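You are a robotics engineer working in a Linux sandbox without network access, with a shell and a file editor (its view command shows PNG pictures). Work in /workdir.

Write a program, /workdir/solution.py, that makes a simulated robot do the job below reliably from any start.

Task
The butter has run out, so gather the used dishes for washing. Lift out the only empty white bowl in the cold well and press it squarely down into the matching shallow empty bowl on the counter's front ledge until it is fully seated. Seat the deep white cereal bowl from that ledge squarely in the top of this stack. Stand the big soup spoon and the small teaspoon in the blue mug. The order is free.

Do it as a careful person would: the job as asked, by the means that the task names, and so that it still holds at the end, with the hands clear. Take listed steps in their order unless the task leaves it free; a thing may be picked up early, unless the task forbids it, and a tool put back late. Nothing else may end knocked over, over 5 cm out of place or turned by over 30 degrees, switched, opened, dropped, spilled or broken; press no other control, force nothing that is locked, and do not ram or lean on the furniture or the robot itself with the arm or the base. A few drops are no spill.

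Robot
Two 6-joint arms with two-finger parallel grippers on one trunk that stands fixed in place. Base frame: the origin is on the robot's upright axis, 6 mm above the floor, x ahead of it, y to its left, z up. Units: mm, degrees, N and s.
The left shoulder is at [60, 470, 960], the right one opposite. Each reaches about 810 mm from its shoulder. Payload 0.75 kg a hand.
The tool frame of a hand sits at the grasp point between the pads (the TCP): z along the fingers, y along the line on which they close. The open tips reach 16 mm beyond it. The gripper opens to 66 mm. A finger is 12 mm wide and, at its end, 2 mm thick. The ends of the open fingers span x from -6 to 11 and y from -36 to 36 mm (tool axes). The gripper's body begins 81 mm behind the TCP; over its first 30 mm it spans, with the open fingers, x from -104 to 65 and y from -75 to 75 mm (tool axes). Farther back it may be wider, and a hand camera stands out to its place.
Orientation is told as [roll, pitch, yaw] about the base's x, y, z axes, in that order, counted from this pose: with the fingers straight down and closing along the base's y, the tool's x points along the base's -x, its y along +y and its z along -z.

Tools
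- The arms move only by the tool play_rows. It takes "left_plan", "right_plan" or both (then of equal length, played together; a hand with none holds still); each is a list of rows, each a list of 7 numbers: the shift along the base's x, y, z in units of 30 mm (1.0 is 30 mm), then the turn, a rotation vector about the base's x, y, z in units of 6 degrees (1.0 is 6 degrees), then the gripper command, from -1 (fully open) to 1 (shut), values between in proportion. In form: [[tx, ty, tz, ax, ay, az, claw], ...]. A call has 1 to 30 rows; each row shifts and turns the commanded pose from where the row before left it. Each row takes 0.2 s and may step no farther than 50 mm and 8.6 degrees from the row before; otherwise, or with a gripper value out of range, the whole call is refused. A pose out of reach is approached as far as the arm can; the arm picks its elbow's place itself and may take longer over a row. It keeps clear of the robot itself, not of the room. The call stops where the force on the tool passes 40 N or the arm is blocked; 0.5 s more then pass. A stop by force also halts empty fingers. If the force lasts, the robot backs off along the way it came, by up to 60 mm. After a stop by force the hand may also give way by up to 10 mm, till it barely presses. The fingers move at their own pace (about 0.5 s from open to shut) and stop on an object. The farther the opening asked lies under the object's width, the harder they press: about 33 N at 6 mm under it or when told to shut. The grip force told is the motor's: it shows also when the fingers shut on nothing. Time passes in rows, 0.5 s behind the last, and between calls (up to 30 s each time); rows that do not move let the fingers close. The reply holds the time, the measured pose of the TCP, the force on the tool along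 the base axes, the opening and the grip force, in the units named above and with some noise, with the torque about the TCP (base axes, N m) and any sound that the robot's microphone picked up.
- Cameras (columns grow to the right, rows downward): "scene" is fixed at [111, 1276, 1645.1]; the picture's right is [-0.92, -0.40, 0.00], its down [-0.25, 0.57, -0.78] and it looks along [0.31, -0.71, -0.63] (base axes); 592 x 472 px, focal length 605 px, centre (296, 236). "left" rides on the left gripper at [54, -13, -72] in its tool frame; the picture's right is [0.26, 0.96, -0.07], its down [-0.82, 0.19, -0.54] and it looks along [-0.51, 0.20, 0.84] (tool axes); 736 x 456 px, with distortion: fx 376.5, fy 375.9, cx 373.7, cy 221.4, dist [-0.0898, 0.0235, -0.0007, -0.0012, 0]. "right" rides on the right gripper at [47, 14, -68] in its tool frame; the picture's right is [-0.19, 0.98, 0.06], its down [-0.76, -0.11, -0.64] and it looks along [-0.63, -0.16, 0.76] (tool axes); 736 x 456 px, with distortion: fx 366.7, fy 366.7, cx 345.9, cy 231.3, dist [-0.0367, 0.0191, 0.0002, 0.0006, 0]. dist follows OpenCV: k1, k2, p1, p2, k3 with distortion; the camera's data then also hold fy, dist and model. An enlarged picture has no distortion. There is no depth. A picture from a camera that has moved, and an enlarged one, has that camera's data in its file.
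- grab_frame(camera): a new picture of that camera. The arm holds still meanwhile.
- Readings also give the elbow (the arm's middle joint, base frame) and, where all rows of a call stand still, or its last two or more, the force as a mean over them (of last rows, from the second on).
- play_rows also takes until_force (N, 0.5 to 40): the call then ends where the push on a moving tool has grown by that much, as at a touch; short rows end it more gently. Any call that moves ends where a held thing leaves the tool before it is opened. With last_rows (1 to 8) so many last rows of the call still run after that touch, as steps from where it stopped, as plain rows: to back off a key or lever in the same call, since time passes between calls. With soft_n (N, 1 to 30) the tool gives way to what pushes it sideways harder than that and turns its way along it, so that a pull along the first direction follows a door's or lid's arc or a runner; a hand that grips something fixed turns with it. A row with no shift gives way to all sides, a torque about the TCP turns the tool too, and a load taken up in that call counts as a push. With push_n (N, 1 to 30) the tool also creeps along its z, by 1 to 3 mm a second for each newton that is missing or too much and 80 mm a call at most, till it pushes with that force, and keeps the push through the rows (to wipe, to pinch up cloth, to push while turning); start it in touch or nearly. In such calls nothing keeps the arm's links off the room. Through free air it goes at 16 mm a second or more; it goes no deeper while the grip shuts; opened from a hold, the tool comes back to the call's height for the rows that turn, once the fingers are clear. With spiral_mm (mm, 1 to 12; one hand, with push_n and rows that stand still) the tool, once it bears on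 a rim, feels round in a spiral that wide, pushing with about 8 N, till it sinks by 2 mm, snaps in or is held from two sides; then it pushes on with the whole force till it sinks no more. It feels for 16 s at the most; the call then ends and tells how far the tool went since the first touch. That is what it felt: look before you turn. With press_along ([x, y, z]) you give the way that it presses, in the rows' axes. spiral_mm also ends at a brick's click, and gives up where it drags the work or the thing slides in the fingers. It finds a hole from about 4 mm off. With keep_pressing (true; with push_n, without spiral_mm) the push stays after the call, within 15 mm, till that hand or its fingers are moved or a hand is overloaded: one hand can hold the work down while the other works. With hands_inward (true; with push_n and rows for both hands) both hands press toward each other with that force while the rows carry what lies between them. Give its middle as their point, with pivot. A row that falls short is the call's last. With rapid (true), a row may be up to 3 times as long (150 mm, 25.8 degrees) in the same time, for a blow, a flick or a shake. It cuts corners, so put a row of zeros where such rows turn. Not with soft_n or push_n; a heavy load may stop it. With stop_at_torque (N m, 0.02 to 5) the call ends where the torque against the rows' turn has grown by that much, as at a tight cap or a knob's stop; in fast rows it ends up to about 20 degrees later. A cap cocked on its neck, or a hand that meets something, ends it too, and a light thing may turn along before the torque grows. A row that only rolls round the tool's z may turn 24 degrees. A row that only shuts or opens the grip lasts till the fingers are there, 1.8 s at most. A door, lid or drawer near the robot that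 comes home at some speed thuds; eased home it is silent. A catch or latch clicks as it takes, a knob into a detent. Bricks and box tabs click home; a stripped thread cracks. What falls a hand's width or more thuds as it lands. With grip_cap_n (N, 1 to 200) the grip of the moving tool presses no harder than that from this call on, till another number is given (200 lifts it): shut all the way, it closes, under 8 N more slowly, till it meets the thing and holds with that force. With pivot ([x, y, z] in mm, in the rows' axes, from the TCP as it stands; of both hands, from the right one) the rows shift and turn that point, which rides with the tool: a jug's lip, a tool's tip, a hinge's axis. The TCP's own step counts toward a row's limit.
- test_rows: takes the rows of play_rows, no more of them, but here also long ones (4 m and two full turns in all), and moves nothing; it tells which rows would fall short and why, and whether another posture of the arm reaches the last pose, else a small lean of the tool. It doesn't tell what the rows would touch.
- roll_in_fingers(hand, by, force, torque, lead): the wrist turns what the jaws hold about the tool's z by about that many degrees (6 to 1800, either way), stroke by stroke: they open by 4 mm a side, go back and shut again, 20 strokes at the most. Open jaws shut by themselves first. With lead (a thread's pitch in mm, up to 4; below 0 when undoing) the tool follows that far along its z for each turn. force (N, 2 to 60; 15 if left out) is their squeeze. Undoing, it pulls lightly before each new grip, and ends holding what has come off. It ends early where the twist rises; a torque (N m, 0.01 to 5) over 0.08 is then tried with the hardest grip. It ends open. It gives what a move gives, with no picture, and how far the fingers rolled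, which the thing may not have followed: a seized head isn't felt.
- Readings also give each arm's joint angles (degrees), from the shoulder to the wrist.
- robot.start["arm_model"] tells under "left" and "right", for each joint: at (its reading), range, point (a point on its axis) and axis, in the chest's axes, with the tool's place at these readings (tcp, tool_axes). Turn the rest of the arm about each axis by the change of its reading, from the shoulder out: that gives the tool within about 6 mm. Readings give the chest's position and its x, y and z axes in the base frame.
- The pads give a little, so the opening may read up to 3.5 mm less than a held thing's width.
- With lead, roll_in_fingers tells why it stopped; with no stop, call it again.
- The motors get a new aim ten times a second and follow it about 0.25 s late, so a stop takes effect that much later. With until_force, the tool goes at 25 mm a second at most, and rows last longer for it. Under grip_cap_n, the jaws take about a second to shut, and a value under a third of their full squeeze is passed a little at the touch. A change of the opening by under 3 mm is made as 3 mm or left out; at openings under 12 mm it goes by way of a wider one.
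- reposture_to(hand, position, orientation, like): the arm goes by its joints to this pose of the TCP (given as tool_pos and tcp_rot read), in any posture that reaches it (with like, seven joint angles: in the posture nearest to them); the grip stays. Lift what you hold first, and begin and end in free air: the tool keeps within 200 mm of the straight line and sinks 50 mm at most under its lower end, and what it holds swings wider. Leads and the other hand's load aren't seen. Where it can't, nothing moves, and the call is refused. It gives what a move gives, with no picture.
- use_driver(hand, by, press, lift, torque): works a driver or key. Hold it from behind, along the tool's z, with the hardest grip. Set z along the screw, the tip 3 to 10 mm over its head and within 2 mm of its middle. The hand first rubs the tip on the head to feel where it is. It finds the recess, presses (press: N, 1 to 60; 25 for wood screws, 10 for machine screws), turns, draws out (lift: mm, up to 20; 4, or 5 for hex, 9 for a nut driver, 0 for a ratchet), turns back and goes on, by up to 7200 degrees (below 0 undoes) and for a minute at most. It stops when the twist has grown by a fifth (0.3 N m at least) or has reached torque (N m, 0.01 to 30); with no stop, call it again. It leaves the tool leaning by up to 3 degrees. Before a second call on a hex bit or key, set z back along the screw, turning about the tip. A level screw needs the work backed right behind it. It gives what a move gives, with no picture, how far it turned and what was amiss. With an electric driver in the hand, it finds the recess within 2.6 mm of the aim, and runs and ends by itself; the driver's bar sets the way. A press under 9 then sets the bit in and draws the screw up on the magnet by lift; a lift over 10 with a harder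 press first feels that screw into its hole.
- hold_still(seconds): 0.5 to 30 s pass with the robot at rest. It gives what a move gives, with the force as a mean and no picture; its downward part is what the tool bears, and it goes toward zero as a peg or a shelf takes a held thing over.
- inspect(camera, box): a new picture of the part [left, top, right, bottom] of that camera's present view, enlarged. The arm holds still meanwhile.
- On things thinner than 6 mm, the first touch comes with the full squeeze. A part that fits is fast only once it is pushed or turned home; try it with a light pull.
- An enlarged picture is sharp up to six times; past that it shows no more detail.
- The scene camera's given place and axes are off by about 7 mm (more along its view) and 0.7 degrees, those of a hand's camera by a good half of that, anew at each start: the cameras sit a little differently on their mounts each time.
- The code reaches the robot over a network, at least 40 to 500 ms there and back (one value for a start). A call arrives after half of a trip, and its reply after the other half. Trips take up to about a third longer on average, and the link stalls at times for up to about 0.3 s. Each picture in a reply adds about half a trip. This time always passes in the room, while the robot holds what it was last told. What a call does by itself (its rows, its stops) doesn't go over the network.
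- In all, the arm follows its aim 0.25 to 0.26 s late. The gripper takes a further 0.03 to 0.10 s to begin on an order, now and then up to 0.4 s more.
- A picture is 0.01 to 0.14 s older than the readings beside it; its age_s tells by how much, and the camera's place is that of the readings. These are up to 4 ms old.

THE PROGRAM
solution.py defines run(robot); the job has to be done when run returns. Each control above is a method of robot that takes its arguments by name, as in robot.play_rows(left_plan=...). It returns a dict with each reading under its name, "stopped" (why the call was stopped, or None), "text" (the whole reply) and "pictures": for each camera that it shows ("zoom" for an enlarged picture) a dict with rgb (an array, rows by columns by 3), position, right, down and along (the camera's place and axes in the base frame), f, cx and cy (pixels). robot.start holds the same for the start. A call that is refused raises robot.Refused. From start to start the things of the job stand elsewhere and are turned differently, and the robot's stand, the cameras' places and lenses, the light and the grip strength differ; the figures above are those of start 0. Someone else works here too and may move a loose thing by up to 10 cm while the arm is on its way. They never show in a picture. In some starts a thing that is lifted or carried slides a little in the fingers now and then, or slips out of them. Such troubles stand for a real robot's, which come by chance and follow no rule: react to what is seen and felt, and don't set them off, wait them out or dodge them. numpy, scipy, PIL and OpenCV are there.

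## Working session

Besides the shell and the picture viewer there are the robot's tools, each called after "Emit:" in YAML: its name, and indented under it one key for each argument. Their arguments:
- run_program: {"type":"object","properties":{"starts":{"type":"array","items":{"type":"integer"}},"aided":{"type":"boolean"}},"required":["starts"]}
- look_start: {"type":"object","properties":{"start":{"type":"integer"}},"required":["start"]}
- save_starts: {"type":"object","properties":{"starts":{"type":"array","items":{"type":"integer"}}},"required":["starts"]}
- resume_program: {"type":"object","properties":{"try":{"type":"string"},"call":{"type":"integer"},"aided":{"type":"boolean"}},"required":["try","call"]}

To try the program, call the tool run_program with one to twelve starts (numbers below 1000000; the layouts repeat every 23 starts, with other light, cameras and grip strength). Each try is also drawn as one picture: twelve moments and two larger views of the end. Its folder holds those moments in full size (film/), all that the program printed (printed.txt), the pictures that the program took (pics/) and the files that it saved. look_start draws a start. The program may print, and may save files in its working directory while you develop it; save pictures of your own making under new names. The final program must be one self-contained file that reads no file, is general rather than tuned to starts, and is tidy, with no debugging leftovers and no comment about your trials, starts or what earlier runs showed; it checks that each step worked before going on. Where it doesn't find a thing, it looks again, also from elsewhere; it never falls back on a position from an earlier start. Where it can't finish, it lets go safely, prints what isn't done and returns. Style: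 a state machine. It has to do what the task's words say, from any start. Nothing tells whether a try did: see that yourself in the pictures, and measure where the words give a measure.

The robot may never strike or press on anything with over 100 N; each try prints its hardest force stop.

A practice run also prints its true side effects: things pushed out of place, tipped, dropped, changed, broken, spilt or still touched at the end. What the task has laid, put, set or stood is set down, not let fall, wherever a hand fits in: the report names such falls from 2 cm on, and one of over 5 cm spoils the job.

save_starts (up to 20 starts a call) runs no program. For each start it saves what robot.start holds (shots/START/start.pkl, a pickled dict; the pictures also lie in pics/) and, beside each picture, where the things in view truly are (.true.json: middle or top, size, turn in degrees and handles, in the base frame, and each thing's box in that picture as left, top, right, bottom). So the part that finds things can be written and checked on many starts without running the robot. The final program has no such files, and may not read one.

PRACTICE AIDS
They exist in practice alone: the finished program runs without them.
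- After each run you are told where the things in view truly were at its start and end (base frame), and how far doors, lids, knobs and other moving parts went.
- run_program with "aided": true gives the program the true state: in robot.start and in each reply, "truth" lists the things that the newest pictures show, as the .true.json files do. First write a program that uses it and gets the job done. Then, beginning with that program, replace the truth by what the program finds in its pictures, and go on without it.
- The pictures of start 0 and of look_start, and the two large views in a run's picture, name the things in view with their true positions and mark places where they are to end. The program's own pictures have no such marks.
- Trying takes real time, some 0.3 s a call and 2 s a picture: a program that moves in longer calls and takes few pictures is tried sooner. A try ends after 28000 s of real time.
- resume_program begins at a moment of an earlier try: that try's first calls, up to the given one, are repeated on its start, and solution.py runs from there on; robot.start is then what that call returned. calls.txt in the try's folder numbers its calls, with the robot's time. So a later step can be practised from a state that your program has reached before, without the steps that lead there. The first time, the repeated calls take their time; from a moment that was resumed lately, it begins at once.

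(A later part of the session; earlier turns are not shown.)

View /workdir/view/a.png

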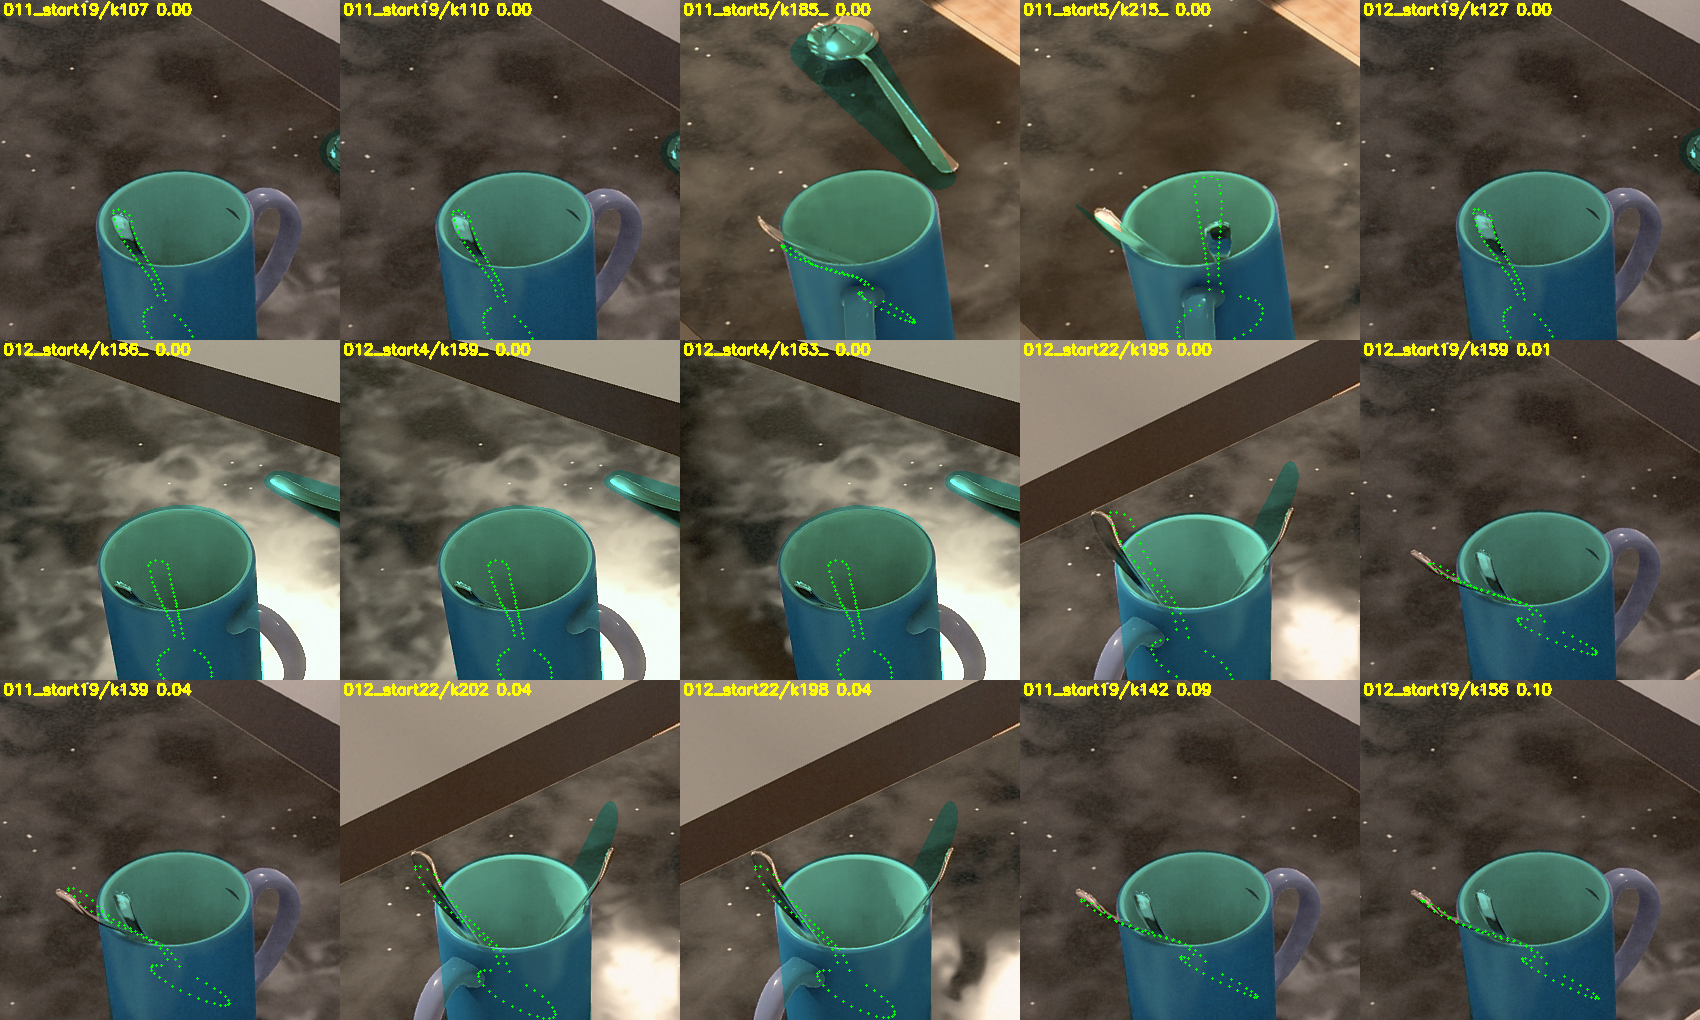

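```bash
cd /workdir && wc -l src/*.py && cat src/a_geometry.py src/b_pictures.py src/c_vessels.py
```

```text
  151 src/a_geometry.py
  131 src/b_pictures.py
  178 src/c_vessels.py
   99 src/d_spoons.py
  184 src/e_world.py
  238 src/f_arm.py
  410 src/g_room.py
  169 src/h_plans.py
  277 src/i_job.py
   96 src/z_dev.py
 1933 total
"""Gather the used dishes: stack the two bowls in the shallow one, stand both spoons in the mug.

Units are millimetres, degrees and newtons, in the robot's base frame.
"""
import contextlib
import copy
import itertools
from collections import namedtuple

import cv2
import numpy as np
from scipy.interpolate import PchipInterpolator
from scipy.ndimage import gaussian_filter1d
from scipy.spatial.transform import Rotation

# ------------------------------------------------------------------ geometry

UP = np.array([0.0, 0.0, 1.0])
FINGERS_DOWN = np.diag([-1.0, 1.0, -1.0])
SIDES = ("left", "right")


def norm(v):
    return np.linalg.norm(v, axis=-1)


def unit(v):
    v = np.asarray(v, float)
    return v / np.maximum(norm(v), 1e-9)[..., None]


def level(v):
    """The horizontal part of a vector."""
    return np.asarray(v, float) * [1, 1, 0]


def heading(degrees):
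    a = np.radians(degrees)
    return np.stack([np.cos(a), np.sin(a), np.zeros_like(a)], -1)


def bearing(v):
    return np.degrees(np.arctan2(v[1], v[0]))


def angle_between(a, b):
    return np.degrees(np.arccos(np.clip(unit(a) @ unit(b), -1, 1)))


def turn(vector):
    """Rotation matrix of a rotation vector in degrees."""
    return cv2.Rodrigues(np.radians(np.asarray(vector, float)))[0]


def turn_vector(matrix):
    return np.degrees(Rotation.from_matrix(matrix).as_rotvec())


class Pose(namedtuple("Pose", "p R")):
    """A place and three axes (the columns of R)."""

    def apply(self, points):
        return self.p + np.asarray(points, float) @ self.R.T

    def local(self, points):
        return (np.asarray(points, float) - self.p) @ self.R

    def times(self, other):
        return Pose(self.apply(other.p), self.R @ other.R)

    def inverse(self):
        return Pose(-self.p @ self.R, self.R.T)

    def shifted(self, by):
        return Pose(self.p + by, self.R)

    @property
    def tilt(self):
        return angle_between(self.R[:, 2], UP)

    def towards(self, other, share):
        return Pose(self.p + share * (other.p - self.p),
                    turn(share * turn_vector(other.R @ self.R.T)) @ self.R)


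def upright(point):
    return Pose(point, np.eye(3))


def swung(pose, pivot, swing):
    """A pose turned about a point by a rotation vector."""
    return Pose(pivot, turn(swing)).times(pose.shifted(-pivot))


class Kinematics:
    """One arm. Joints are counted so that both arms turn the same way."""

    FLANGE = np.array([[0.0, 0, 1], [0, 1, 0], [-1, 0, 0]])
    MOVING = [0, 1, 3, 4, 5, 6]

    def __init__(self, start, side):
        model = start["arm_model"][side]
        shoulder, elbow, wrist = np.array(model["point"])[[1, 3, 5]]
        self.shoulder = shoulder + start["chest position"]
        self.upper, self.fore = norm(elbow - shoulder), norm(wrist - elbow)
        self.hand = norm(model["tcp"] - wrist)
        mirror = np.sign(model["axis"][0][2])
        self.signs = np.array([mirror, 1, 1, mirror, 1, mirror])
        self.limits = np.array(model["range"])[self.MOVING]
        ahead = np.cross(model["axis"][1], UP)
        lean = np.degrees(np.arctan2((elbow - shoulder) @ ahead, (elbow - shoulder) @ UP))
        self.crank = lean - model["at"][1]

    def joints(self, reading):
        return np.array(reading)[self.MOVING] * self.signs

    def chain(self, q):
        """Tool pose, elbow and wrist at the joint angles q."""
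        waist = turn([0, 0, q[0]])
        elbow = self.shoulder + (waist @ turn([0, q[1] + self.crank, 0]))[:, 2] * self.upper
        R = waist @ turn([0, q[1] + q[2] - 90, 0])
        wrist = elbow + R[:, 0] * self.fore
        R = R @ turn([q[3], 0, 0]) @ turn([0, q[4], 0]) @ turn([q[5], 0, 0]) @ self.FLANGE
        return Pose(wrist + R[:, 2] * self.hand, R), elbow, wrist

    def forward(self, q):
        return self.chain(q)[0]

    def inverse(self, pose):
        """Joint angles, elbow up and wrist bent down; the arm is stretched if it can't reach."""
        wrist = pose.p - pose.R[:, 2] * self.hand - self.shoulder
        span = norm(wrist)

        def corner(near, far):
            cosine = (near ** 2 + span ** 2 - far ** 2) / (2 * near * span)
            return np.degrees(np.arccos(np.clip(cosine, -1, 1)))

        waist, rise = bearing(wrist), 90 - angle_between(wrist, UP)
        shoulder = 90 - rise - corner(self.upper, self.fore) - self.crank
        dip = corner(self.fore, self.upper) - rise
        M = (turn([0, 0, waist]) @ turn([0, dip, 0])).T @ pose.R @ self.FLANGE.T
        hand = np.degrees([np.arctan2(M[1, 0], -M[2, 0]), np.arccos(np.clip(M[0, 0], -1, 1)),
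                           np.arctan2(M[0, 1], M[0, 2])])
        return np.array([waist, shoulder, 90 + dip - shoulder, *hand])

    def slack(self, q):
        """Degrees left to the nearest joint stop, the stretched elbow or the straight wrist."""
        return min((q - self.limits[:, 0]).min(), (self.limits[:, 1] - q).min(),
                   q[2] - self.crank - 10, q[4] - 8)


# ------------------------------------------------------------------ pictures

# A finger's cross-sections in the tool frame: z, x from and to, y from and to (beyond half the gap).
FINGER = np.array([[16, -4, 9, 0, 3], [-45, -23, 27, 6, 28], [-80, -19, 21, 9, 30]], float)


def finger_sections(gap, count):
    """Corners of `count` cross-sections of each finger, shaped (finger, section, corner, xyz)."""
    zs = np.linspace(FINGER[0, 0], FINGER[-1, 0], count)
    cuts = np.column_stack([np.interp(-zs, -FINGER[:, 0], column) for column in FINGER.T])
    finger = cuts[:, [[1, 3, 0], [1, 4, 0], [2, 3, 0], [2, 4, 0]]] + [0, gap / 2, 0]
    return np.array([finger, finger * [1, -1, 1]])


def blur(image, sigma):
    return cv2.GaussianBlur(image, (0, 0), sigma)


class Picture:
    """An image with its camera. `told` is the camera's pose as read, `pose` the best estimate."""

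    def __init__(self, data, camera, tool=None, joints=None, gap=None):
        self.camera, self.tool, self.joints = camera, tool, joints
        self.rgb = np.asarray(data["rgb"], np.float32)
        self.tone = np.sqrt(self.rgb + 4)
        self.soft = blur(self.tone, 0.7)
        u, _, vt = np.linalg.svd(np.column_stack([data["right"], data["down"], data["along"]]))
        self.pose = self.told = Pose(np.array(data["position"], float), u @ vt)
        self.focal = np.array([data["f"], data.get("fy", data["f"])], float)
        self.middle = np.array([data["cx"], data["cy"]]) - 0.5
        self.dist = np.array(data.get("dist", np.zeros(5)), float)
        self.size = np.array(self.rgb.shape[1::-1])
        self.free = np.ones(self.rgb.shape[:2], np.float32)
        if tool is not None:
            for finger in tool.apply(finger_sections(gap, 16)):
                for piece in zip(finger, finger[1:]):
                    self.hide(np.vstack(piece))
            self.free = cv2.erode(self.free, cv2.getStructuringElement(cv2.MORPH_ELLIPSE, (33, 33)))

    def hide(self, points):
        """Marks what lies behind the hull of these points as not seen."""
        pixels = np.clip(self.project(points), -4000, 4000).astype(np.int32)
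        cv2.fillConvexPoly(self.free, cv2.convexHull(pixels), 0)

    def hide_balls(self, balls):
        for ball in balls:
            pixel = np.clip(self.project(ball[:3]), -4000, 4000).astype(int)
            cv2.circle(self.free, pixel.tolist(), int(min(ball[3] / self.pixel_size(ball[:3]), 500)), 0, -1)

    def without(self, hulls):
        """A copy in which these hulls hide what lies behind them."""
        other = copy.copy(self)
        other.free = self.free.copy()
        for points in hulls:
            ahead = points[self.pose.local(points)[:, 2] > 0.4 * norm(points - self.pose.p)]
            if len(ahead) > 2:
                other.hide(ahead)
        return other

    def project(self, points):
        local = self.pose.local(points)
        depth = np.maximum(local[..., 2], 1e-2)
        x, y = local[..., 0] / depth, local[..., 1] / depth
        k1, k2, p1, p2, k3 = self.dist
        r2 = np.minimum(x * x + y * y, 3)
        gain = 1 + r2 * (k1 + r2 * (k2 + r2 * k3)) + np.where(r2 < 3, 2 * (p1 * y + p2 * x), 0)
        return np.stack([x * gain + p2 * r2, y * gain + p1 * r2], -1) * self.focal + self.middle

    def sample(self, image, points):
        """Values of one of this picture's images at points in the room."""
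        pixels = np.clip(self.project(points), -9, 9999).astype(np.float32)
        grid = pixels.reshape(-1, pixels.shape[-2], 2)
        values = cv2.remap(image, grid, None, cv2.INTER_LINEAR)
        return values.reshape(pixels.shape[:-1] + image.shape[2:])

    def sees(self, points):
        return self.sample(self.free, points) > 0.99

    def pixel_size(self, point):
        return max(self.pose.local(point)[2], 1) / self.focal[0]

    def onto(self, points, z):
        """Where the lines of sight through these points meet the height z."""
        rays = points - self.pose.p
        return self.pose.p + rays * ((z - self.pose.p[2]) / rays[..., 2:])


def plane_grid(centre, half, step):
    """A level square of points; rows run along x and columns along y."""
    ticks = np.arange(-(half // step), half // step + 1) * step
    x, y = np.meshgrid(ticks, ticks, indexing="ij")
    return centre + np.stack([x, y, np.zeros_like(x)], -1)


def edge_field(picture, grid, floor):
    """Edge directions over a plane grid, as doubled-angle vectors no longer than one."""
    tone = blur(picture.sample(picture.tone, grid), 0.7)
    gx, gy = np.gradient(tone, axis=(0, 1))
    xx, yy, xy = (gx * gx).mean(2), (gy * gy).mean(2), (gx * gy).mean(2)
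    seen = cv2.erode(picture.sees(grid).astype(np.float32), np.ones((5, 5)))
    energy = (xx + yy) * seen
    weight = seen / (energy + 0.5 * blur(energy, 4) + floor ** 2)
    return np.dstack([(xx - yy) * weight, 2 * xy * weight])


def doubled(normals):
    n = unit(normals[..., :2])
    return np.stack([n[..., 0] ** 2 - n[..., 1] ** 2, 2 * n[..., 0] * n[..., 1]], -1)


def match_outline(field, cells, normals):
    """How well an outline (in cells from its middle) fits the edge field at every cell."""
    cells = np.rint(cells[:, :2]).astype(int)
    half = np.abs(cells).max(0)
    kernel = np.zeros((*(2 * half + 1), 2), np.float32)
    np.add.at(kernel, tuple((cells + half).T), doubled(normals) / len(cells))
    return sum(cv2.filter2D(field[..., k], -1, kernel[..., k], borderType=cv2.BORDER_CONSTANT)
               for k in (0, 1))


def peaks(score, spacing, count):
    """Cells of the highest local maxima."""
    tops = np.argwhere((score >= cv2.dilate(score, np.ones((spacing, spacing)))) & (score > 0))
    return [tuple(cell) for cell in tops[np.argsort(-score[tuple(tops.T)])[:count]]]


def blueness(rgb):
    red, green, blue = np.moveaxis(rgb, -1, 0)
    return np.minimum(blue - red, 2 * (blue - green)) / (blue + red + 16) * (green > 0.9 * red)


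# ------------------------------------------------------------------ bowls and mug in pictures

AROUND = heading(np.arange(0, 360, 3.0))
SWINGS = np.vstack([np.zeros(3), 7 * AROUND[::20], 15 * AROUND[::12], 24 * AROUND[::8]])


class Vessel:
    """The shape of something round. Its place is the middle of its rim."""

    def __init__(self, radius, height, lip, wall=(), slant=0.0, nesting=0.0):
        self.radius, self.height, self.depth = radius, height, height - 6
        self.slant = slant  # of the wall just under the rim
        self.nesting = nesting  # how far its rim stands over that of a shallow bowl in which it is seated
        bend = np.radians(np.linspace(-60, 170, 24))
        rings = [np.column_stack([radius - lip + lip * np.cos(bend), lip * np.sin(bend) - lip])]
        if wall:
            levels = np.linspace(-height, -2 * lip, len(wall) + 1)
            z = np.linspace(levels[0], levels[-1], 25)
            rings.append(np.column_stack([PchipInterpolator(levels, [*wall, radius - 0.6 * lip])(z), z]))
        self.profile = np.vstack(rings)
        radii = [*(wall or [radius]), radius]
        self.skin = np.vstack([AROUND[::5] * r + UP * z
                               for r, z in zip(radii, np.linspace(-height, 0, len(radii)))])

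    def nested_in(self, lower):
        """The shape of the stack that it makes when seated in another."""
        stack = copy.copy(self)
        stack.height = lower.height + self.nesting
        stack.profile = np.vstack([self.profile, lower.profile - [0, self.nesting]])
        stack.skin = np.vstack([self.skin, lower.skin - UP * self.nesting])
        return stack

    def outline(self, pose, eye):
        """Points of the outline as seen from `eye`, and their outward normals."""
        eye = pose.local(eye)
        r, z = self.profile.T
        slope = np.arctan2(r - (AROUND @ eye)[:, None], eye[2] - z)
        ring, slope = slope.argmax(1), slope.max(1)[:, None]
        points = AROUND * r[ring, None] + UP * z[ring, None]
        return pose.apply(points), (AROUND * np.cos(slope) + UP * np.sin(slope)) @ pose.R.T


SHALLOW = Vessel(75.8, 49.5, 2.8, (31, 48.2, 58.5, 66.3), 26, 8)
DEEP = Vessel(75.0, 68.5, 1.0, (34, 49.9, 63.8, 71.5), 18, 25)
MUG = Vessel(39.0, 95.0, 0.5)

# A vessel as one picture shows it. `support` is the share of the seen outline that has an edge on it,
# `seen` the share in view; the misfit of a small change d (shift, tilt) is `gain @ d - rest`.
Fit = namedtuple("Fit", "pose support seen gain rest")


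def edge_offsets(picture, points, normals, reach, pixel):
    """For each outline point: how far out the clearest edge lies, its strength, and if it is seen."""
    step = max(pixel / 2, reach / 24)
    offsets = np.arange(-int(reach / step) - 2, int(reach / step) + 3) * step
    lines = points[:, None] + normals[:, None] * offsets[:, None]
    along = unit(np.roll(points, 1, 0) - np.roll(points, -1, 0))[:, None]
    tone = np.mean([picture.sample(picture.tone, lines + along * s) for s in (-1.2, 0, 1.2)], 0)
    strength = norm(gaussian_filter1d(tone, 1.3, axis=1, order=1, mode="nearest"))
    crest = (strength[:, 1:-1] >= strength[:, :-2]) & (strength[:, 1:-1] > strength[:, 2:])
    best = 1 + (crest * (strength * np.exp(-0.7 * (offsets / reach) ** 2))[:, 1:-1]).argmax(1)
    before, at, after = (strength[np.arange(len(points)), best + k] for k in (-1, 0, 1))
    between = np.clip(0.5 * (before - after) / np.minimum(before - 2 * at + after, -1e-6), -1, 1)
    return offsets[best] + between * step, at * pixel / step, picture.sees(lines).all(1)


def fit_vessel(picture, shape, guess, reach=7.0, shift=(60, 60, 40), tilt=2.0, pivot=None):
    """Snaps a shape to the edges round a pose that may be off by `shift`, and by `tilt` about a pivot."""
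    pivot = guess.p if pivot is None else pivot
    pixel = picture.pixel_size(guess.p)
    noise = max(0.5 * pixel, 0.3)
    prior = np.diag(np.array([*shift, tilt, tilt]) ** -2.0)
    pose, state = guess, np.zeros(5)
    for share in (1, 0.7, 0.5, 0.3, 0.2, 0.2):
        width = max(reach * share, 2.2 * pixel, 1.5)
        points, normals = shape.outline(pose, picture.pose.p)
        offsets, strength, seen = edge_offsets(picture, points, normals, width, pixel)
        usable = seen & (strength > 0.08)
        if usable.sum() < 20:
            return None
        levers = np.cross(points - pivot - state[:3], normals)
        slopes, change = np.column_stack([normals, np.radians(levers[:, :2])]), np.zeros(5)
        for scale in np.geomspace(width / 2, max(noise, width / 8), 6):
            weight = usable / (1 + ((offsets - slopes @ change) / scale) ** 2) ** 2 / (3 * noise) ** 2
            change = np.linalg.solve(slopes.T * weight @ slopes + prior,
                                     slopes.T * weight @ offsets - prior @ state)
        state += change
        pose = Pose(pivot + state[:3], turn([*state[3:], 0])).times(guess.shifted(-pivot))
    misfit = offsets - slopes @ change
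    basis, gain = np.linalg.qr(slopes * np.sqrt(weight)[:, None])
    support = (usable & (np.abs(misfit) < 1.5 * noise)).sum() / seen.sum()
    return Fit(pose, support, seen.mean(), gain, basis.T @ (misfit * np.sqrt(weight)))


def fit_tilted(picture, shape, guess, pivot, shift, support):
    """The best fit of a shape that may have swung any way about a pivot, or None."""
    fits = [fit_vessel(picture, shape, swung(guess, pivot, swing), 9, shift, 8, pivot) for swing in SWINGS]
    return max((fit for fit in fits if fit and fit.seen > 0.3 and fit.support > support),
               key=lambda fit: (fit.support - 0.3) * fit.seen, default=None)


def ring_candidates(picture, shape, centre, half, rise, count):
    """Likely rim middles within `half` of centre and `rise` of its height, with scores, best first."""
    step = max(shape.radius / 45, 0.8 * picture.pixel_size(centre))
    grid = plane_grid(centre, half + 1.2 * shape.radius, step)
    field = blur(edge_field(picture, grid, 0.08), 1.0)
    drop = picture.pose.p[2] - centre[2]
    if drop < 2 * rise + 20:
        return []
    rises = np.linspace(-rise, rise, 2 * int(rise / drop * shape.radius / step + 0.5) + 1)
    rises -= rises.mean()
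    scores = np.array([match_outline(field, AROUND * shape.radius * drop / (drop - r) / step, AROUND)
                       for r in rises])
    best = scores.max(0) * (np.abs(grid - centre).max(2) <= half)
    return [(best[cell], picture.onto(grid[cell], centre[2] + rises[scores[:, cell[0], cell[1]].argmax()]))
            for cell in peaks(best, int(0.5 * shape.radius / step), count)]


def rings(centre, radii):
    return centre + np.asarray(radii, float)[:, None, None] * AROUND


def seen_colours(picture, points):
    return picture.sample(picture.rgb, points)[picture.sees(points)]


def roughness(picture, shape, rim):
    """How patchy a bowl's inside is: small for an empty one."""
    points = rings(rim, np.linspace(0.1, 0.85, 12) * shape.radius)
    shade, seen = np.log(picture.sample(picture.rgb, points) + 8), picture.sees(points)
    pairs = seen & np.roll(seen, 4, 1)
    return np.abs(shade - np.roll(shade, 4, 1))[pairs].mean() if pairs.any() else 1.0


def bowls_in(picture, shapes, centre, half):
    """Bowls with rims at about the height of centre, as (score, fit, empty), best first."""
    found = []
    for score, rim in ring_candidates(picture, shapes[0], centre, half, 30, 8):
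        fits = [fit_vessel(picture, shape, upright(rim)) for shape in shapes if score > 0.25]
        fit = max(filter(None, fits), key=lambda f: f.support, default=None)
        if fit and fit.seen > 0.55 and abs(fit.pose.p[2] - centre[2]) < 60:
            empty = roughness(picture, shapes[0], fit.pose.p) < 0.11
            found.append((score / fit.seen * (1 + fit.support) / 2, fit, empty))
    return sorted(found, key=lambda entry: -entry[0])


def fallen_bowls_in(picture, shape, centre, half):
    """Yields the poses of empty bowls round centre, however they lie; the level ones come first."""
    for swing in SWINGS:
        view = copy.copy(picture)
        view.pose = swung(picture.pose, centre, -swing)
        for _, rim in ring_candidates(view, shape, centre, half, 55, 4):
            fit = fit_vessel(view, shape, upright(rim), 9, tilt=8)
            if fit and fit.seen > 0.55 and fit.support > 0.7 and roughness(view, shape, fit.pose.p) < 0.11:
                yield swung(fit.pose, centre, swing)


def wall_blueness(picture, rim):
    facing = heading(bearing(picture.pose.p - rim) + np.arange(-60, 61, 10.0)) * MUG.radius
    colours = seen_colours(picture, rim + facing - UP * np.arange(20, 85, 10)[:, None, None])
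    return np.median(blueness(colours)) if len(colours) else 0.0


def mug_in(picture, centre, half):
    """The fit of the mug-sized ring with the bluest wall under it, or None."""
    grid = plane_grid(centre - UP * MUG.height / 2, half, 6.0)
    blue = blur(np.maximum(blueness(picture.sample(blur(picture.rgb, 1.5), grid)), 0), 3)
    best, best_score = None, 0.03
    for cell in peaks(blue, 21, 4):
        for score, rim in ring_candidates(picture, MUG, grid[cell] + UP * MUG.height / 2, 70, 25, 2):
            fit = fit_vessel(picture, MUG, upright(rim), 5.0)
            if fit and fit.seen > 0.55 and fit.support > 0.55:
                score *= fit.support * (wall_blueness(picture, fit.pose.p) + 0.05)
                if score > best_score:
                    best, best_score = fit, score
    return best
```

```bash
cd /workdir && cat src/d_spoons.py src/e_world.py src/f_arm.py
```

```text
# ------------------------------------------------------------------ spoons in pictures

class SpoonShape:
    """A spoon lying on the counter: x runs from its handle's end to its tip, z up from the counter."""

    def __init__(self, length, head, widths, heights, head_heights):
        self.length, self.head = length, head
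        end, neck = -length / 2, length / 2 - 2 * head[0]
        shares = np.array([0, 0.15, 0.35, 0.6, 0.85, 1])
        self.width = PchipInterpolator(end + shares * (neck - end), widths)
        self.height = PchipInterpolator(end + shares * (neck - end), heights)
        x = np.linspace(end + widths[0] / 2, neck - 4, 36)
        edge = np.column_stack([x, self.width(x) / 2, self.height(x)])
        oval = heading(np.linspace(155, -155, 48)) * [*head, 0]
        oval[:, 2] = np.interp(oval[:, 0], [-head[0], head[0]], head_heights)
        butt = heading(np.linspace(-110, -250, 8)) * widths[0] / 2 + edge[0] * [1, 0, 1]
        self.outline = np.vstack([edge, oval + [neck + head[0], 0, 0], edge[::-1] * [1, -1, 1], butt])
        self.normals = unit(np.cross(UP, np.roll(self.outline, -1, 0) - np.roll(self.outline, 1, 0)))
        self.parts = np.split(np.arange(120), [36, 84])
        self.beyond = np.array([np.linspace([end - 8, y, 1], [end - 45, y, 1], 12)
                                for y in np.array([-0.6, -0.5, 0, 0.5, 0.6]) * widths[0]])
        self.tip = np.array([length / 2, 0, head_heights[1]])

    def handle_point(self, from_end):
        x = from_end - self.length / 2
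        return np.array([x, 0, self.height(x)])


SOUP_SPOON = SpoonShape(177, (24, 23), (11, 11.7, 10, 7, 5.3, 7), (1.5, 1.6, 5, 11, 16, 13.5), (13, 13.7))
TEASPOON = SpoonShape(140, (23.5, 14), (9, 9, 8, 6, 4, 4), (1.5, 1.2, 3.5, 8.5, 12.8, 12), (9.5, 11))

# `quality` rates the edges all round the outline, `handle` those in view along both sides of the handle.
SpoonFit = namedtuple("SpoonFit", "pose quality handle")


def spoon_candidates(picture, shape, centre, half, allowed, count):
    """Likely poses of a spoon lying at the height of centre, where `allowed` says it can be."""
    step, lift = 1.5, UP * 8
    grid = plane_grid(centre + lift, half + shape.length / 2, step)
    usable = allowed(grid) & picture.sees(grid) & (np.abs(grid - centre).max(2) <= half)
    if not usable.any():
        return []
    margin = int(shape.length / 2 / step)
    window = tuple(slice(max(k.min() - margin, 0), k.max() + margin) for k in np.nonzero(usable))
    grid, usable = grid[window], usable[window]
    field = blur(edge_field(picture, grid, 0.08), 0.8)
    sight = picture.pose.p - grid[usable].mean(0)
    best, best_yaw = np.zeros(usable.shape, np.float32), np.zeros(usable.shape)
    for yaw in np.arange(0, 360, 3.0):
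        R = turn([0, 0, yaw])
        points = shape.outline @ R.T - lift
        cells = (points - sight * points[:, 2:] / sight[2]) / step
        scores = [match_outline(field, cells[part], shape.normals[part] @ R.T) for part in shape.parts]
        score = (np.mean(scores, 0) + np.min(scores, 0)) / 2 * usable
        best_yaw[score > best] = yaw
        best = np.maximum(best, score)
    return [Pose(grid[cell] - lift, turn([0, 0, best_yaw[cell]])) for cell in peaks(best, 21, count)]


def edge_ratings(picture, pose, points, normals):
    """How clean an edge there is across each normal, from -1 to 1, and which of the points are seen."""
    points, normals = pose.apply(points), normals @ pose.R.T
    span, seen = max(picture.pixel_size(pose.p), 0.8), picture.sees(points)

    def energy(direction, out=0):
        before, after = (picture.sample(picture.soft, points + out * normals + direction * s) for s in (-span, span))
        return ((after - before) ** 2).mean(-1)

    across, lengthwise = energy(normals), 3 * energy(np.cross(normals, pose.R[:, 2]))
    return seen * (across - lengthwise) / (across + lengthwise + energy(normals, 3 * span + 1.5) + 0.03), seen


def fit_spoon(picture, shape, pose):
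    """Slides and turns a spoon in its own plane onto the edges, and rates how well it fits."""
    pixel = picture.pixel_size(pose.p)
    for reach in (4, 3, 2, 1.5, 1.5):
        reach = max(reach, 1.5 * pixel)
        offsets, strength, seen = edge_offsets(picture, pose.apply(shape.outline),
                                               shape.normals @ pose.R.T, reach, pixel)
        slopes = np.column_stack([shape.normals[:, :2],
                                  np.radians(np.cross(shape.outline, shape.normals)[:, 2])])
        change = np.zeros(3)
        for scale in np.geomspace(reach, reach / 3, 4):
            weight = (seen & (strength > 0.05)) / (1 + ((offsets - slopes @ change) / scale) ** 2) ** 2
            change = np.linalg.solve(slopes.T * weight @ slopes + np.eye(3), slopes.T * weight @ offsets)
        pose = pose.times(Pose(np.array([*change[:2], 0]), turn([0, 0, change[2]])))
    edge, seen = edge_ratings(picture, pose, shape.outline, shape.normals)
    parts = [edge[part].sum() / max(seen[part].sum(), 0.8 * len(part)) for part in shape.parts]
    handle = min(edge[part].sum() / max(seen[part].sum(), 14) for part in shape.parts[::2])
    runs_on = edge_ratings(picture, pose, shape.beyond, np.array([0, 1, 0]))[0].mean(1).max()
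    return SpoonFit(pose, (np.mean(parts) + min(parts)) / 2 - 0.4 * max(runs_on, 0), handle)


def spoons_in(picture, shape, centre, half, allowed):
    fits = [fit_spoon(picture, shape, pose)
            for pose in spoon_candidates(picture, shape, centre, half, allowed, 10)]
    return sorted(fits, key=lambda fit: -fit.quality)


# ------------------------------------------------------------------ what is known of the room

COUNTER_GUESS = 900.0
WELL_GUESS = -135.0

Sighting = namedtuple("Sighting", "camera told joints pose place size fit whiten")


class Survey:
    """Places of the vessels and the errors of arms and cameras, fitted together to all sightings."""

    def __init__(self, kinematics):
        self.kinematics = kinematics
        self.value, self.prior, self.sightings = {}, {}, []
        self.add("counter", [COUNTER_GUESS], 25)
        self.add("scene", np.zeros(6), [7, 7, 12, 0.7, 0.7, 0.7])
        for side in SIDES:
            self.add(side, np.zeros(6), [2.5, 2.5, 3.5, 0.35, 0.35, 0.35])
            self.add((side, "joints"), np.zeros(6), 2.5)
            self.add((side, "shoulder"), np.zeros(3), 3)

    def add(self, key, guess, spread):
        self.value[key] = np.array(guess, float)
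        self.prior[key] = (self.value[key].copy(), np.broadcast_to(spread, len(guess)).astype(float))

    @property
    def counter(self):
        return self.value["counter"][0]

    def correction(self, side, joints):
        """What takes a pose as read at these joint angles to where it truly is."""
        arm = self.kinematics[side]
        true = arm.forward(joints + self.value[side, "joints"]).shifted(self.value[side, "shoulder"])
        return true.times(arm.forward(joints).inverse())

    def camera_pose(self, shot):
        error = self.value[shot.camera]
        pose = shot.told.times(Pose(error[:3], turn(error[3:])))
        return pose if shot.camera == "scene" else self.correction(shot.camera, shot.joints).times(pose)

    def note(self, picture, fit, place, size):
        depth_doubt = (fit.pose.p - picture.pose.p) * picture.pixel_size(fit.pose.p) / 170 / fit.support ** 2
        wobble = np.column_stack([fit.gain * [0.7, 0.7, 0.7, 1, 1], fit.gain[:, :3] @ depth_doubt])
        whiten = np.linalg.inv(np.linalg.cholesky(np.eye(5) + wobble @ wobble.T))
        self.sightings.append(Sighting(picture.camera, picture.told, picture.joints, picture.pose,
                                       place, size, fit, whiten))
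        return self.sightings[-1]

    def difference(self, sighting):
        """Shift and tilt from a vessel as sighted to where it is held to be."""
        camera, then, fit = self.camera_pose(sighting), sighting.pose, sighting.fit
        rim = self.value[sighting.place] + UP * self.counter
        shift = then.apply(camera.local(rim) / (1 + self.value[sighting.size] / 100)) - fit.pose.p
        lean = np.degrees(then.R @ camera.R[2] - fit.pose.R[:, 2])
        return np.array([*shift, -lean[1], lean[0]])

    def misfit(self, sighting):
        return sighting.whiten @ (sighting.fit.gain @ self.difference(sighting) - sighting.fit.rest)

    def solve(self, rounds=3):
        ends = np.cumsum([len(v) for v in self.value.values()])
        slots = {key: np.arange(end - len(v), end) for (key, v), end in zip(self.value.items(), ends)}
        guess, spread = (np.concatenate(part) for part in zip(*self.prior.values()))
        for tolerance in np.geomspace(12, 4, rounds):
            normal = np.diag(spread ** -2)
            pull = normal @ (np.concatenate(list(self.value.values())) - guess)
            for sighting in self.sightings:
                keys = [key for key in ("counter", sighting.place, sighting.size, sighting.camera,
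                                        (sighting.camera, "joints"), (sighting.camera, "shoulder"))
                        if key in self.value]
                misfit, slopes = self.misfit(sighting), []
                for key in keys:
                    for k in range(len(self.value[key])):
                        self.value[key][k] += 1e-3
                        slopes.append((self.misfit(sighting) - misfit) * 1e3)
                        self.value[key][k] -= 1e-3
                slopes, at = np.array(slopes), np.concatenate([slots[key] for key in keys])
                weight = 1 / (1 + misfit @ misfit / tolerance ** 2)
                normal[np.ix_(at, at)] += weight * slopes @ slopes.T
                pull[at] += weight * slopes @ misfit
            change = np.linalg.solve(normal, pull)
            for key, at in slots.items():
                self.value[key] -= change[at]


class Dish:
    """A bowl or the mug. Each time it comes to stand somewhere, its place is estimated anew."""

    def __init__(self, survey, name, shape, foot=0.0):
        self.survey, self.name, self.shape = survey, name, shape
        self.place, self.known, self.axes = (name, 0), False, np.eye(3)
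        survey.add(name, [0], 1.0)
        survey.add(self.place, UP * (foot + shape.height), 1.0)

    def put(self, rim, height, spread, axes=np.eye(3)):
        """Starts anew from a rim seen there, and `height` above the counter give or take `spread`."""
        self.place, self.known, self.axes = (self.name, self.place[1] + 1), True, axes
        self.survey.add(self.place, level(rim) + UP * height, [100, 100, spread])

    def stand_on_counter(self):
        self.survey.add(self.place, level(self.rim) + UP * self.shape.height, [100, 100, 0.7])

    @property
    def height(self):
        return self.survey.value[self.place][2]

    @property
    def rim(self):
        return self.survey.value[self.place] + UP * self.survey.counter

    @property
    def pose(self):
        return Pose(self.rim, self.axes)

    @property
    def hull(self):
        return self.pose.apply(self.shape.skin)

    def note(self, picture, fit):
        return self.survey.note(picture, fit, self.place, self.name)


class Spoon:
    """A spoon; its pose is None while it isn't known where it is."""

    def __init__(self, name, shape):
        self.name, self.shape, self.pose, self.in_mug = name, shape, None, False
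        self.missed_at = []

    @property
    def hull(self):
        return self.pose.apply(self.shape.outline + 4 * self.shape.normals)

    @property
    def rod(self):
        return Rod(*self.pose.apply([self.shape.handle_point(0), self.shape.tip]), 2 if self.in_mug else 12)


class Drum(namedtuple("Drum", "top radius")):
    """An upright cylinder from `top` downward."""

    def distance(self, points):
        out, above = norm(level(points - self.top)) - self.radius, points[..., 2] - self.top[2]
        return np.where((out > 0) & (above > 0), np.hypot(out, above), np.maximum(out, above))


class Rod(namedtuple("Rod", "start end radius")):
    def distance(self, points):
        span = self.end - self.start
        share = np.clip((points - self.start) @ span / (span @ span), 0, 1)
        return norm(points - self.start - share[..., None] * span) - self.radius


class Counter(namedtuple("Counter", "edge inward")):
    """The top with its well: a point on the well's near edge, and the way across that edge."""

    LEDGE_DEPTH = 290
    WELL_SIDE = 300

    @property
    def along(self):
        return np.cross(UP, self.inward)

    @property
    def tiles(self):
        """Squares that cover the ledge along the well."""
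        tile = np.array([[2, 0], [2, 40], [-150, 0], [-150, 40]])
        return [self.edge + (tile + [0, y]) @ [self.inward, self.along] for y in range(-240, 240, 40)]

    def beyond_edge(self, points):
        return (points - self.edge) @ self.inward

    def over_well(self, points):
        return np.minimum(self.beyond_edge(points), self.WELL_SIDE - np.abs((points - self.edge) @ self.along))

    def bears(self, points):
        """Whether the top lies under these points, give or take a little."""
        return (self.over_well(points) < 15) & (self.beyond_edge(points) > -self.LEDGE_DEPTH - 25)

    def distance(self, points):
        inside, above = self.over_well(points), points[..., 2] - self.edge[2]
        return np.where(inside > 0, np.hypot(inside, np.maximum(above, 0)), np.maximum(above, inside))


# ------------------------------------------------------------------ one arm

FULL_GAP = 66.0
TIP = 16.0
NO_LOAD = np.zeros((0, 3))


class Setback(Exception):
    """A step did not work out; the state machine looks again."""


def balls(xs, ys, zs, radius):
    return [[*point, radius] for point in itertools.product(xs, ys, zs)]


def placed(some_balls, pose):
    return np.column_stack([pose.apply(some_balls[:, :3]), some_balls[:, 3]])


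# Balls (x, y, z, radius) that fill the gripper without its fingers: rail, plate, motor and bracket.
GRIPPER = np.array(balls([-6, 6], np.linspace(-65, 65, 9), [-87], 13) + balls([-25, 25], [-15, 15], [-95], 9)
                   + balls([-28, -3], [0], [-114], 21) + balls([-58], [0], [-122], 16)
                   + balls([-97], [-10, 10], [-112], 17) + balls([-78], [-10, 10], [-120], 16))
# The same for the link behind it, which does not roll with the tool.
WRIST = np.array(balls([0], [-14, 14], [-150, -175, -200], 20) + balls([-24], [0], [-150], 21))


class Arm:
    """Moves one arm between true poses. `obstacles(side)` gives what is in its way, by name."""

    def __init__(self, robot, side, survey, obstacles):
        self.robot, self.side, self.survey, self.obstacles = robot, side, survey, obstacles
        self.kinematics = survey.kinematics[side]
        self.opening = FULL_GAP
        self.lead = np.zeros(6)  # which way each motor is pulling against its friction, from -1 to 1
        self.load = NO_LOAD  # points all over what the fingers hold, in the tool frame
        self.read(robot.start)
        self.lens = Picture(robot.start["pictures"][side], side, self.told, self.told_joints, FULL_GAP)
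        self.mount = self.told.inverse().times(self.lens.told)
        self.gripper = np.vstack([GRIPPER, [*self.mount.apply([0, 0, -9]), 13]])

    def read(self, reply):
        turned = Rotation.from_euler("xyz", reply[f"{self.side}_tcp_rot"], degrees=True).as_matrix()
        self.told = Pose(np.array(reply[f"{self.side}_tool_pos"], float), turned @ FINGERS_DOWN)
        self.told_joints = self.kinematics.joints(reply[f"{self.side}_joint angles"])
        self.force = np.array(reply[f"{self.side}_force"], float)
        self.gap = reply[f"{self.side}_finger_gap"]

    @property
    def pose(self):
        return self.survey.correction(self.side, self.told_joints).times(self.told)

    def joints_at(self, pose):
        """The joint readings at which the tool truly has this pose."""
        errors = self.survey.value
        return self.kinematics.inverse(pose.shifted(-errors[self.side, "shoulder"])) - errors[self.side, "joints"]

    def pose_at(self, joints):
        return self.survey.correction(self.side, joints).times(self.kinematics.forward(joints))

    def slack(self, *poses):
        return min(self.kinematics.slack(self.joints_at(pose)) for pose in poses)

    def bearing_to(self, point):
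        return bearing(point - self.kinematics.shoulder)

    def distance_to(self, point):
        return norm(level(point - self.kinematics.shoulder))

    def body(self, pose):
        """Balls that fill the gripper, the wrist and the forearm."""
        _, elbow, wrist = self.kinematics.chain(self.kinematics.inverse(pose))
        hinge = unit(np.cross(wrist - elbow, pose.R[:, 2]))
        frame = Pose(pose.p, np.column_stack([np.cross(hinge, pose.R[:, 2]), hinge, pose.R[:, 2]]))
        forearm = np.column_stack([np.linspace(elbow, wrist, 13)[:-1], np.full(12, 27)])
        return np.vstack([placed(self.gripper, pose), placed(WRIST, frame), forearm])

    def clearance(self, poses, obstacles, gap=None, touching=()):
        """Least distance to the obstacles, for each pose. Fingers and load may meet those in `touching`."""
        fingers = finger_sections(self.gap if gap is None else gap, 7).reshape(-1, 3)
        held = np.pad(np.vstack([fingers, self.load]), ((0, 0), (0, 1)))
        parts = np.array([np.vstack([placed(held, pose), self.body(pose)]) for pose in poses])
        least = np.full(len(poses), np.inf)
        for name, thing in obstacles.items():
            gaps = thing.distance(parts[..., :3]) - parts[..., 3]
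            least = np.minimum(least, gaps[:, len(held) if name in touching else 0:].min(1))
        return least

    def aim(self, joints):
        """The pose to command so that the soft joints come to rest at these readings."""
        reach = self.distance_to(self.kinematics.chain(joints)[2]) / 600
        sag = np.array([0, 2.0 * reach - 0.3, 0.3, 0, 0, 0])
        friction = np.array([0.12, 0.4 + 0.6 * reach, 0.3, 0.2, 0.2, 0.2])
        return self.kinematics.forward(joints + self.lead * friction - sag)

    def send(self, steps, **options):
        """Plays rows of shifts and turns. Returns why it stopped, or None."""
        rows = [[*map(float, np.divide(step, [30, 30, 30, 6, 6, 6])), 1 - 2 * self.opening / FULL_GAP]
                for step in steps]
        for first in range(0, len(rows), 30):
            reply = self.robot.play_rows(**{f"{self.side}_plan": rows[first:first + 30]}, **options)
            self.read(reply)
            if reply["stopped"]:
                self.lead = np.array([0, 1, 1, 0, 0, 0])
            if len(self.load) and self.gap < 0.8:
                self.load = NO_LOAD
                raise Setback(f"the {self.side} hand has lost its hold")
            if reply["stopped"]:
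                return reply["stopped"]
        return None

    def play(self, poses, rest=0, **options):
        """Goes through these poses, then stands for `rest` rows. Returns why it stopped, or None."""
        steps, joints = [], self.kinematics.inverse(self.told)
        before = self.aim(joints)
        for wanted in map(self.joints_at, poses):
            self.lead = np.clip(self.lead + (wanted - joints) / 0.3, -1, 1)
            pose = self.aim(wanted)
            shift, spin = pose.p - before.p, turn_vector(pose.R @ before.R.T)
            count = int(max(norm(shift) / 45, norm(spin) / 8, abs(wanted[2] - joints[2]) / 7)) + 1
            steps += [np.append(shift, spin) / count] * count
            joints, before = wanted, pose
        return self.send(steps + [np.zeros(6)] * rest, **options)

    def grip(self, opening, **options):
        self.opening = opening
        self.play([], rest=3, **options)

    def line(self, goal, step=15.0, **options):
        start = self.pose
        count = int(max(norm(goal.p - start.p), 4 * norm(turn_vector(goal.R @ start.R.T))) / step) + 1
        return self.play([start.towards(goal, (k + 1) / count) for k in range(count)], **options)

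    def lower(self, goal, heights):
        """Comes down over a pose in stages. Returns False as soon as something holds the tool up."""
        for height in heights:
            for _ in range(2):
                self.line(self.raised(goal, height), 20)
                if self.pose.p[2] - goal.p[2] < 1.1 * height + 5:
                    break
            else:
                return False
        return True

    def ease_down(self, height):
        """Sinks to a height in steps too short to overshoot it, unless something bears the tool before."""
        for _ in range(int(self.pose.p[2] - height + 25) // 2):
            if self.pose.p[2] > height + 1:
                self.send([[0, 0, -2, 0, 0, 0]])

    def press(self, force, seconds):
        """Creeps straight down until the tool bears on something with that force."""
        return self.play([], rest=round(seconds / 0.2), push_n=force, press_along=[0, 0, -1])

    def lift(self, heights):
        start = self.pose
        for height in heights:
            for _ in range(4):
                if not self.line(self.raised(start, height), 12):
                    break
        return self.pose.p[2] - start.p[2]

    def let_go(self, opening, back):
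        """Opens the fingers a little and draws them back along themselves."""
        self.load = NO_LOAD
        self.grip(opening)
        self.line(self.pose.shifted(-self.pose.R[:, 2] * back), 6)

    def route(self, goal, margin):
        """Poses on the lowest way to goal that keeps `margin` from things, or None."""
        start, obstacles = self.pose, self.obstacles(self.side)
        first, last = self.joints_at(start), self.joints_at(goal)
        count = int(max(np.abs(last - first).max() / 6, norm(goal.p - start.p) / 22)) + 2
        shares = np.linspace(0, 1, count)
        swing = [self.pose_at(first + share * (last - first)) for share in shares]
        straight = [Pose(start.p + share * (goal.p - start.p), pose.R) for share, pose in zip(shares, swing)]
        at_ends = np.minimum(self.clearance([start, goal], obstacles) - 5, margin)
        for lift, way in itertools.product((0, 20, 45, 75, 110, 160, 220), (straight, swing)):
            ramp = np.arange(0, lift, 20)
            poses = ([self.raised(start, by) for by in ramp] + [self.raised(pose, lift) for pose in way]
                     + [self.raised(goal, by) for by in ramp[::-1]])
            joints = np.array([self.joints_at(pose) for pose in poses])
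            gained = 3 * (len(ramp) + np.arange(count))
            across = np.clip(np.minimum(at_ends[0] + gained, at_ends[1] + gained[::-1]), 5, margin)
            wanted = np.concatenate([np.full(len(ramp), at_ends[0]), across, np.full(len(ramp), at_ends[1])])
            if (self.slack(*poses) > min(self.slack(start, goal), 3) - 2
                    and np.abs(np.diff(joints, axis=0)).max() < 25
                    and (self.clearance(poses, obstacles) >= wanted).all()):
                return poses[1:]
        return None

    def raised(self, pose, by):
        """A pose that much higher, with the fingers tipped outward if the arm needs that to get there."""
        across, wanted = heading(self.bearing_to(pose.p) - 90), min(self.slack(pose), 3)
        for tip in range(0, 50, 2):
            higher = Pose(pose.p + UP * by, turn(across * tip) @ pose.R)
            if self.slack(higher) >= wanted - 1e-6:
                break
        return higher

    def aside(self, sight):
        """A pose near the present one in which the arm and its load are out of a line of sight."""
        pose, obstacles = self.pose, self.obstacles(self.side)
        inward = -heading(self.bearing_to(pose.p))
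        poses = [swung(self.raised(pose.shifted(inward * back), up), self.kinematics.shoulder, UP * swing)
                 for back, up, swing in itertools.product((0, 60, 120), (20, 70), range(-24, 25, 6))]
        poses = [p for p in poses if self.slack(p) > 3 and self.clearance([p], obstacles)[0] > 20]
        return max(poses + [pose], key=lambda p: min(self.clearance([p], {"": sight})[0], 110) - norm(p.p - pose.p) / 9)

    def view_of(self, target, distance, yaw=0.0, outward=10.0, leftward=0.0, margin=45.0):
        """The safe pose nearest to the one asked for that has target in the clear part of the picture."""
        obstacles, facing = self.obstacles(self.side), turn([0, 0, self.bearing_to(target)])
        above_fingers = self.mount.R @ [0, -0.21, 1]
        aim = turn([0, np.degrees(np.arctan2(-above_fingers[0], above_fingers[2])), 0]) @ FINGERS_DOWN
        changes = np.array(list(itertools.product((0, -35, 35, 70, 120), (0, -25, 25, -50, 50, -90, 90),
                                                  range(-30, 51, 10), (0, -15, 15))))
        for change in changes[np.argsort(norm(changes / [40, 25, 10, 15]))]:
            far, spin, out, left = change + [distance, yaw, outward, leftward]
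            sight = facing @ turn([left, -out, 0])
            R = sight @ turn([0, 0, spin]) @ aim
            pose = Pose(target + sight[:, 2] * far - R @ self.mount.p, R)
            if self.slack(pose) > 7 and self.clearance([pose], obstacles)[0] > margin:
                return pose
        raise Setback(f"the {self.side} camera can't be brought over there")

    def travel(self, goal, margin=30.0):
        """Goes round things to a pose. The joints' friction alone can stop it, so it goes on while it gains."""
        stops = []
        while len(stops) < 12 and sum(norm(stop - self.pose.p) < 6 for stop in stops) < 3:
            poses = self.route(goal, margin) or self.route(goal, margin / 2)
            if not poses:
                raise Setback(f"no clear way for the {self.side} arm")
            if not self.play(poses, rest=1):
                return
            stops.append(self.pose.p)
        raise Setback(f"the {self.side} arm is stopped on its way")
```

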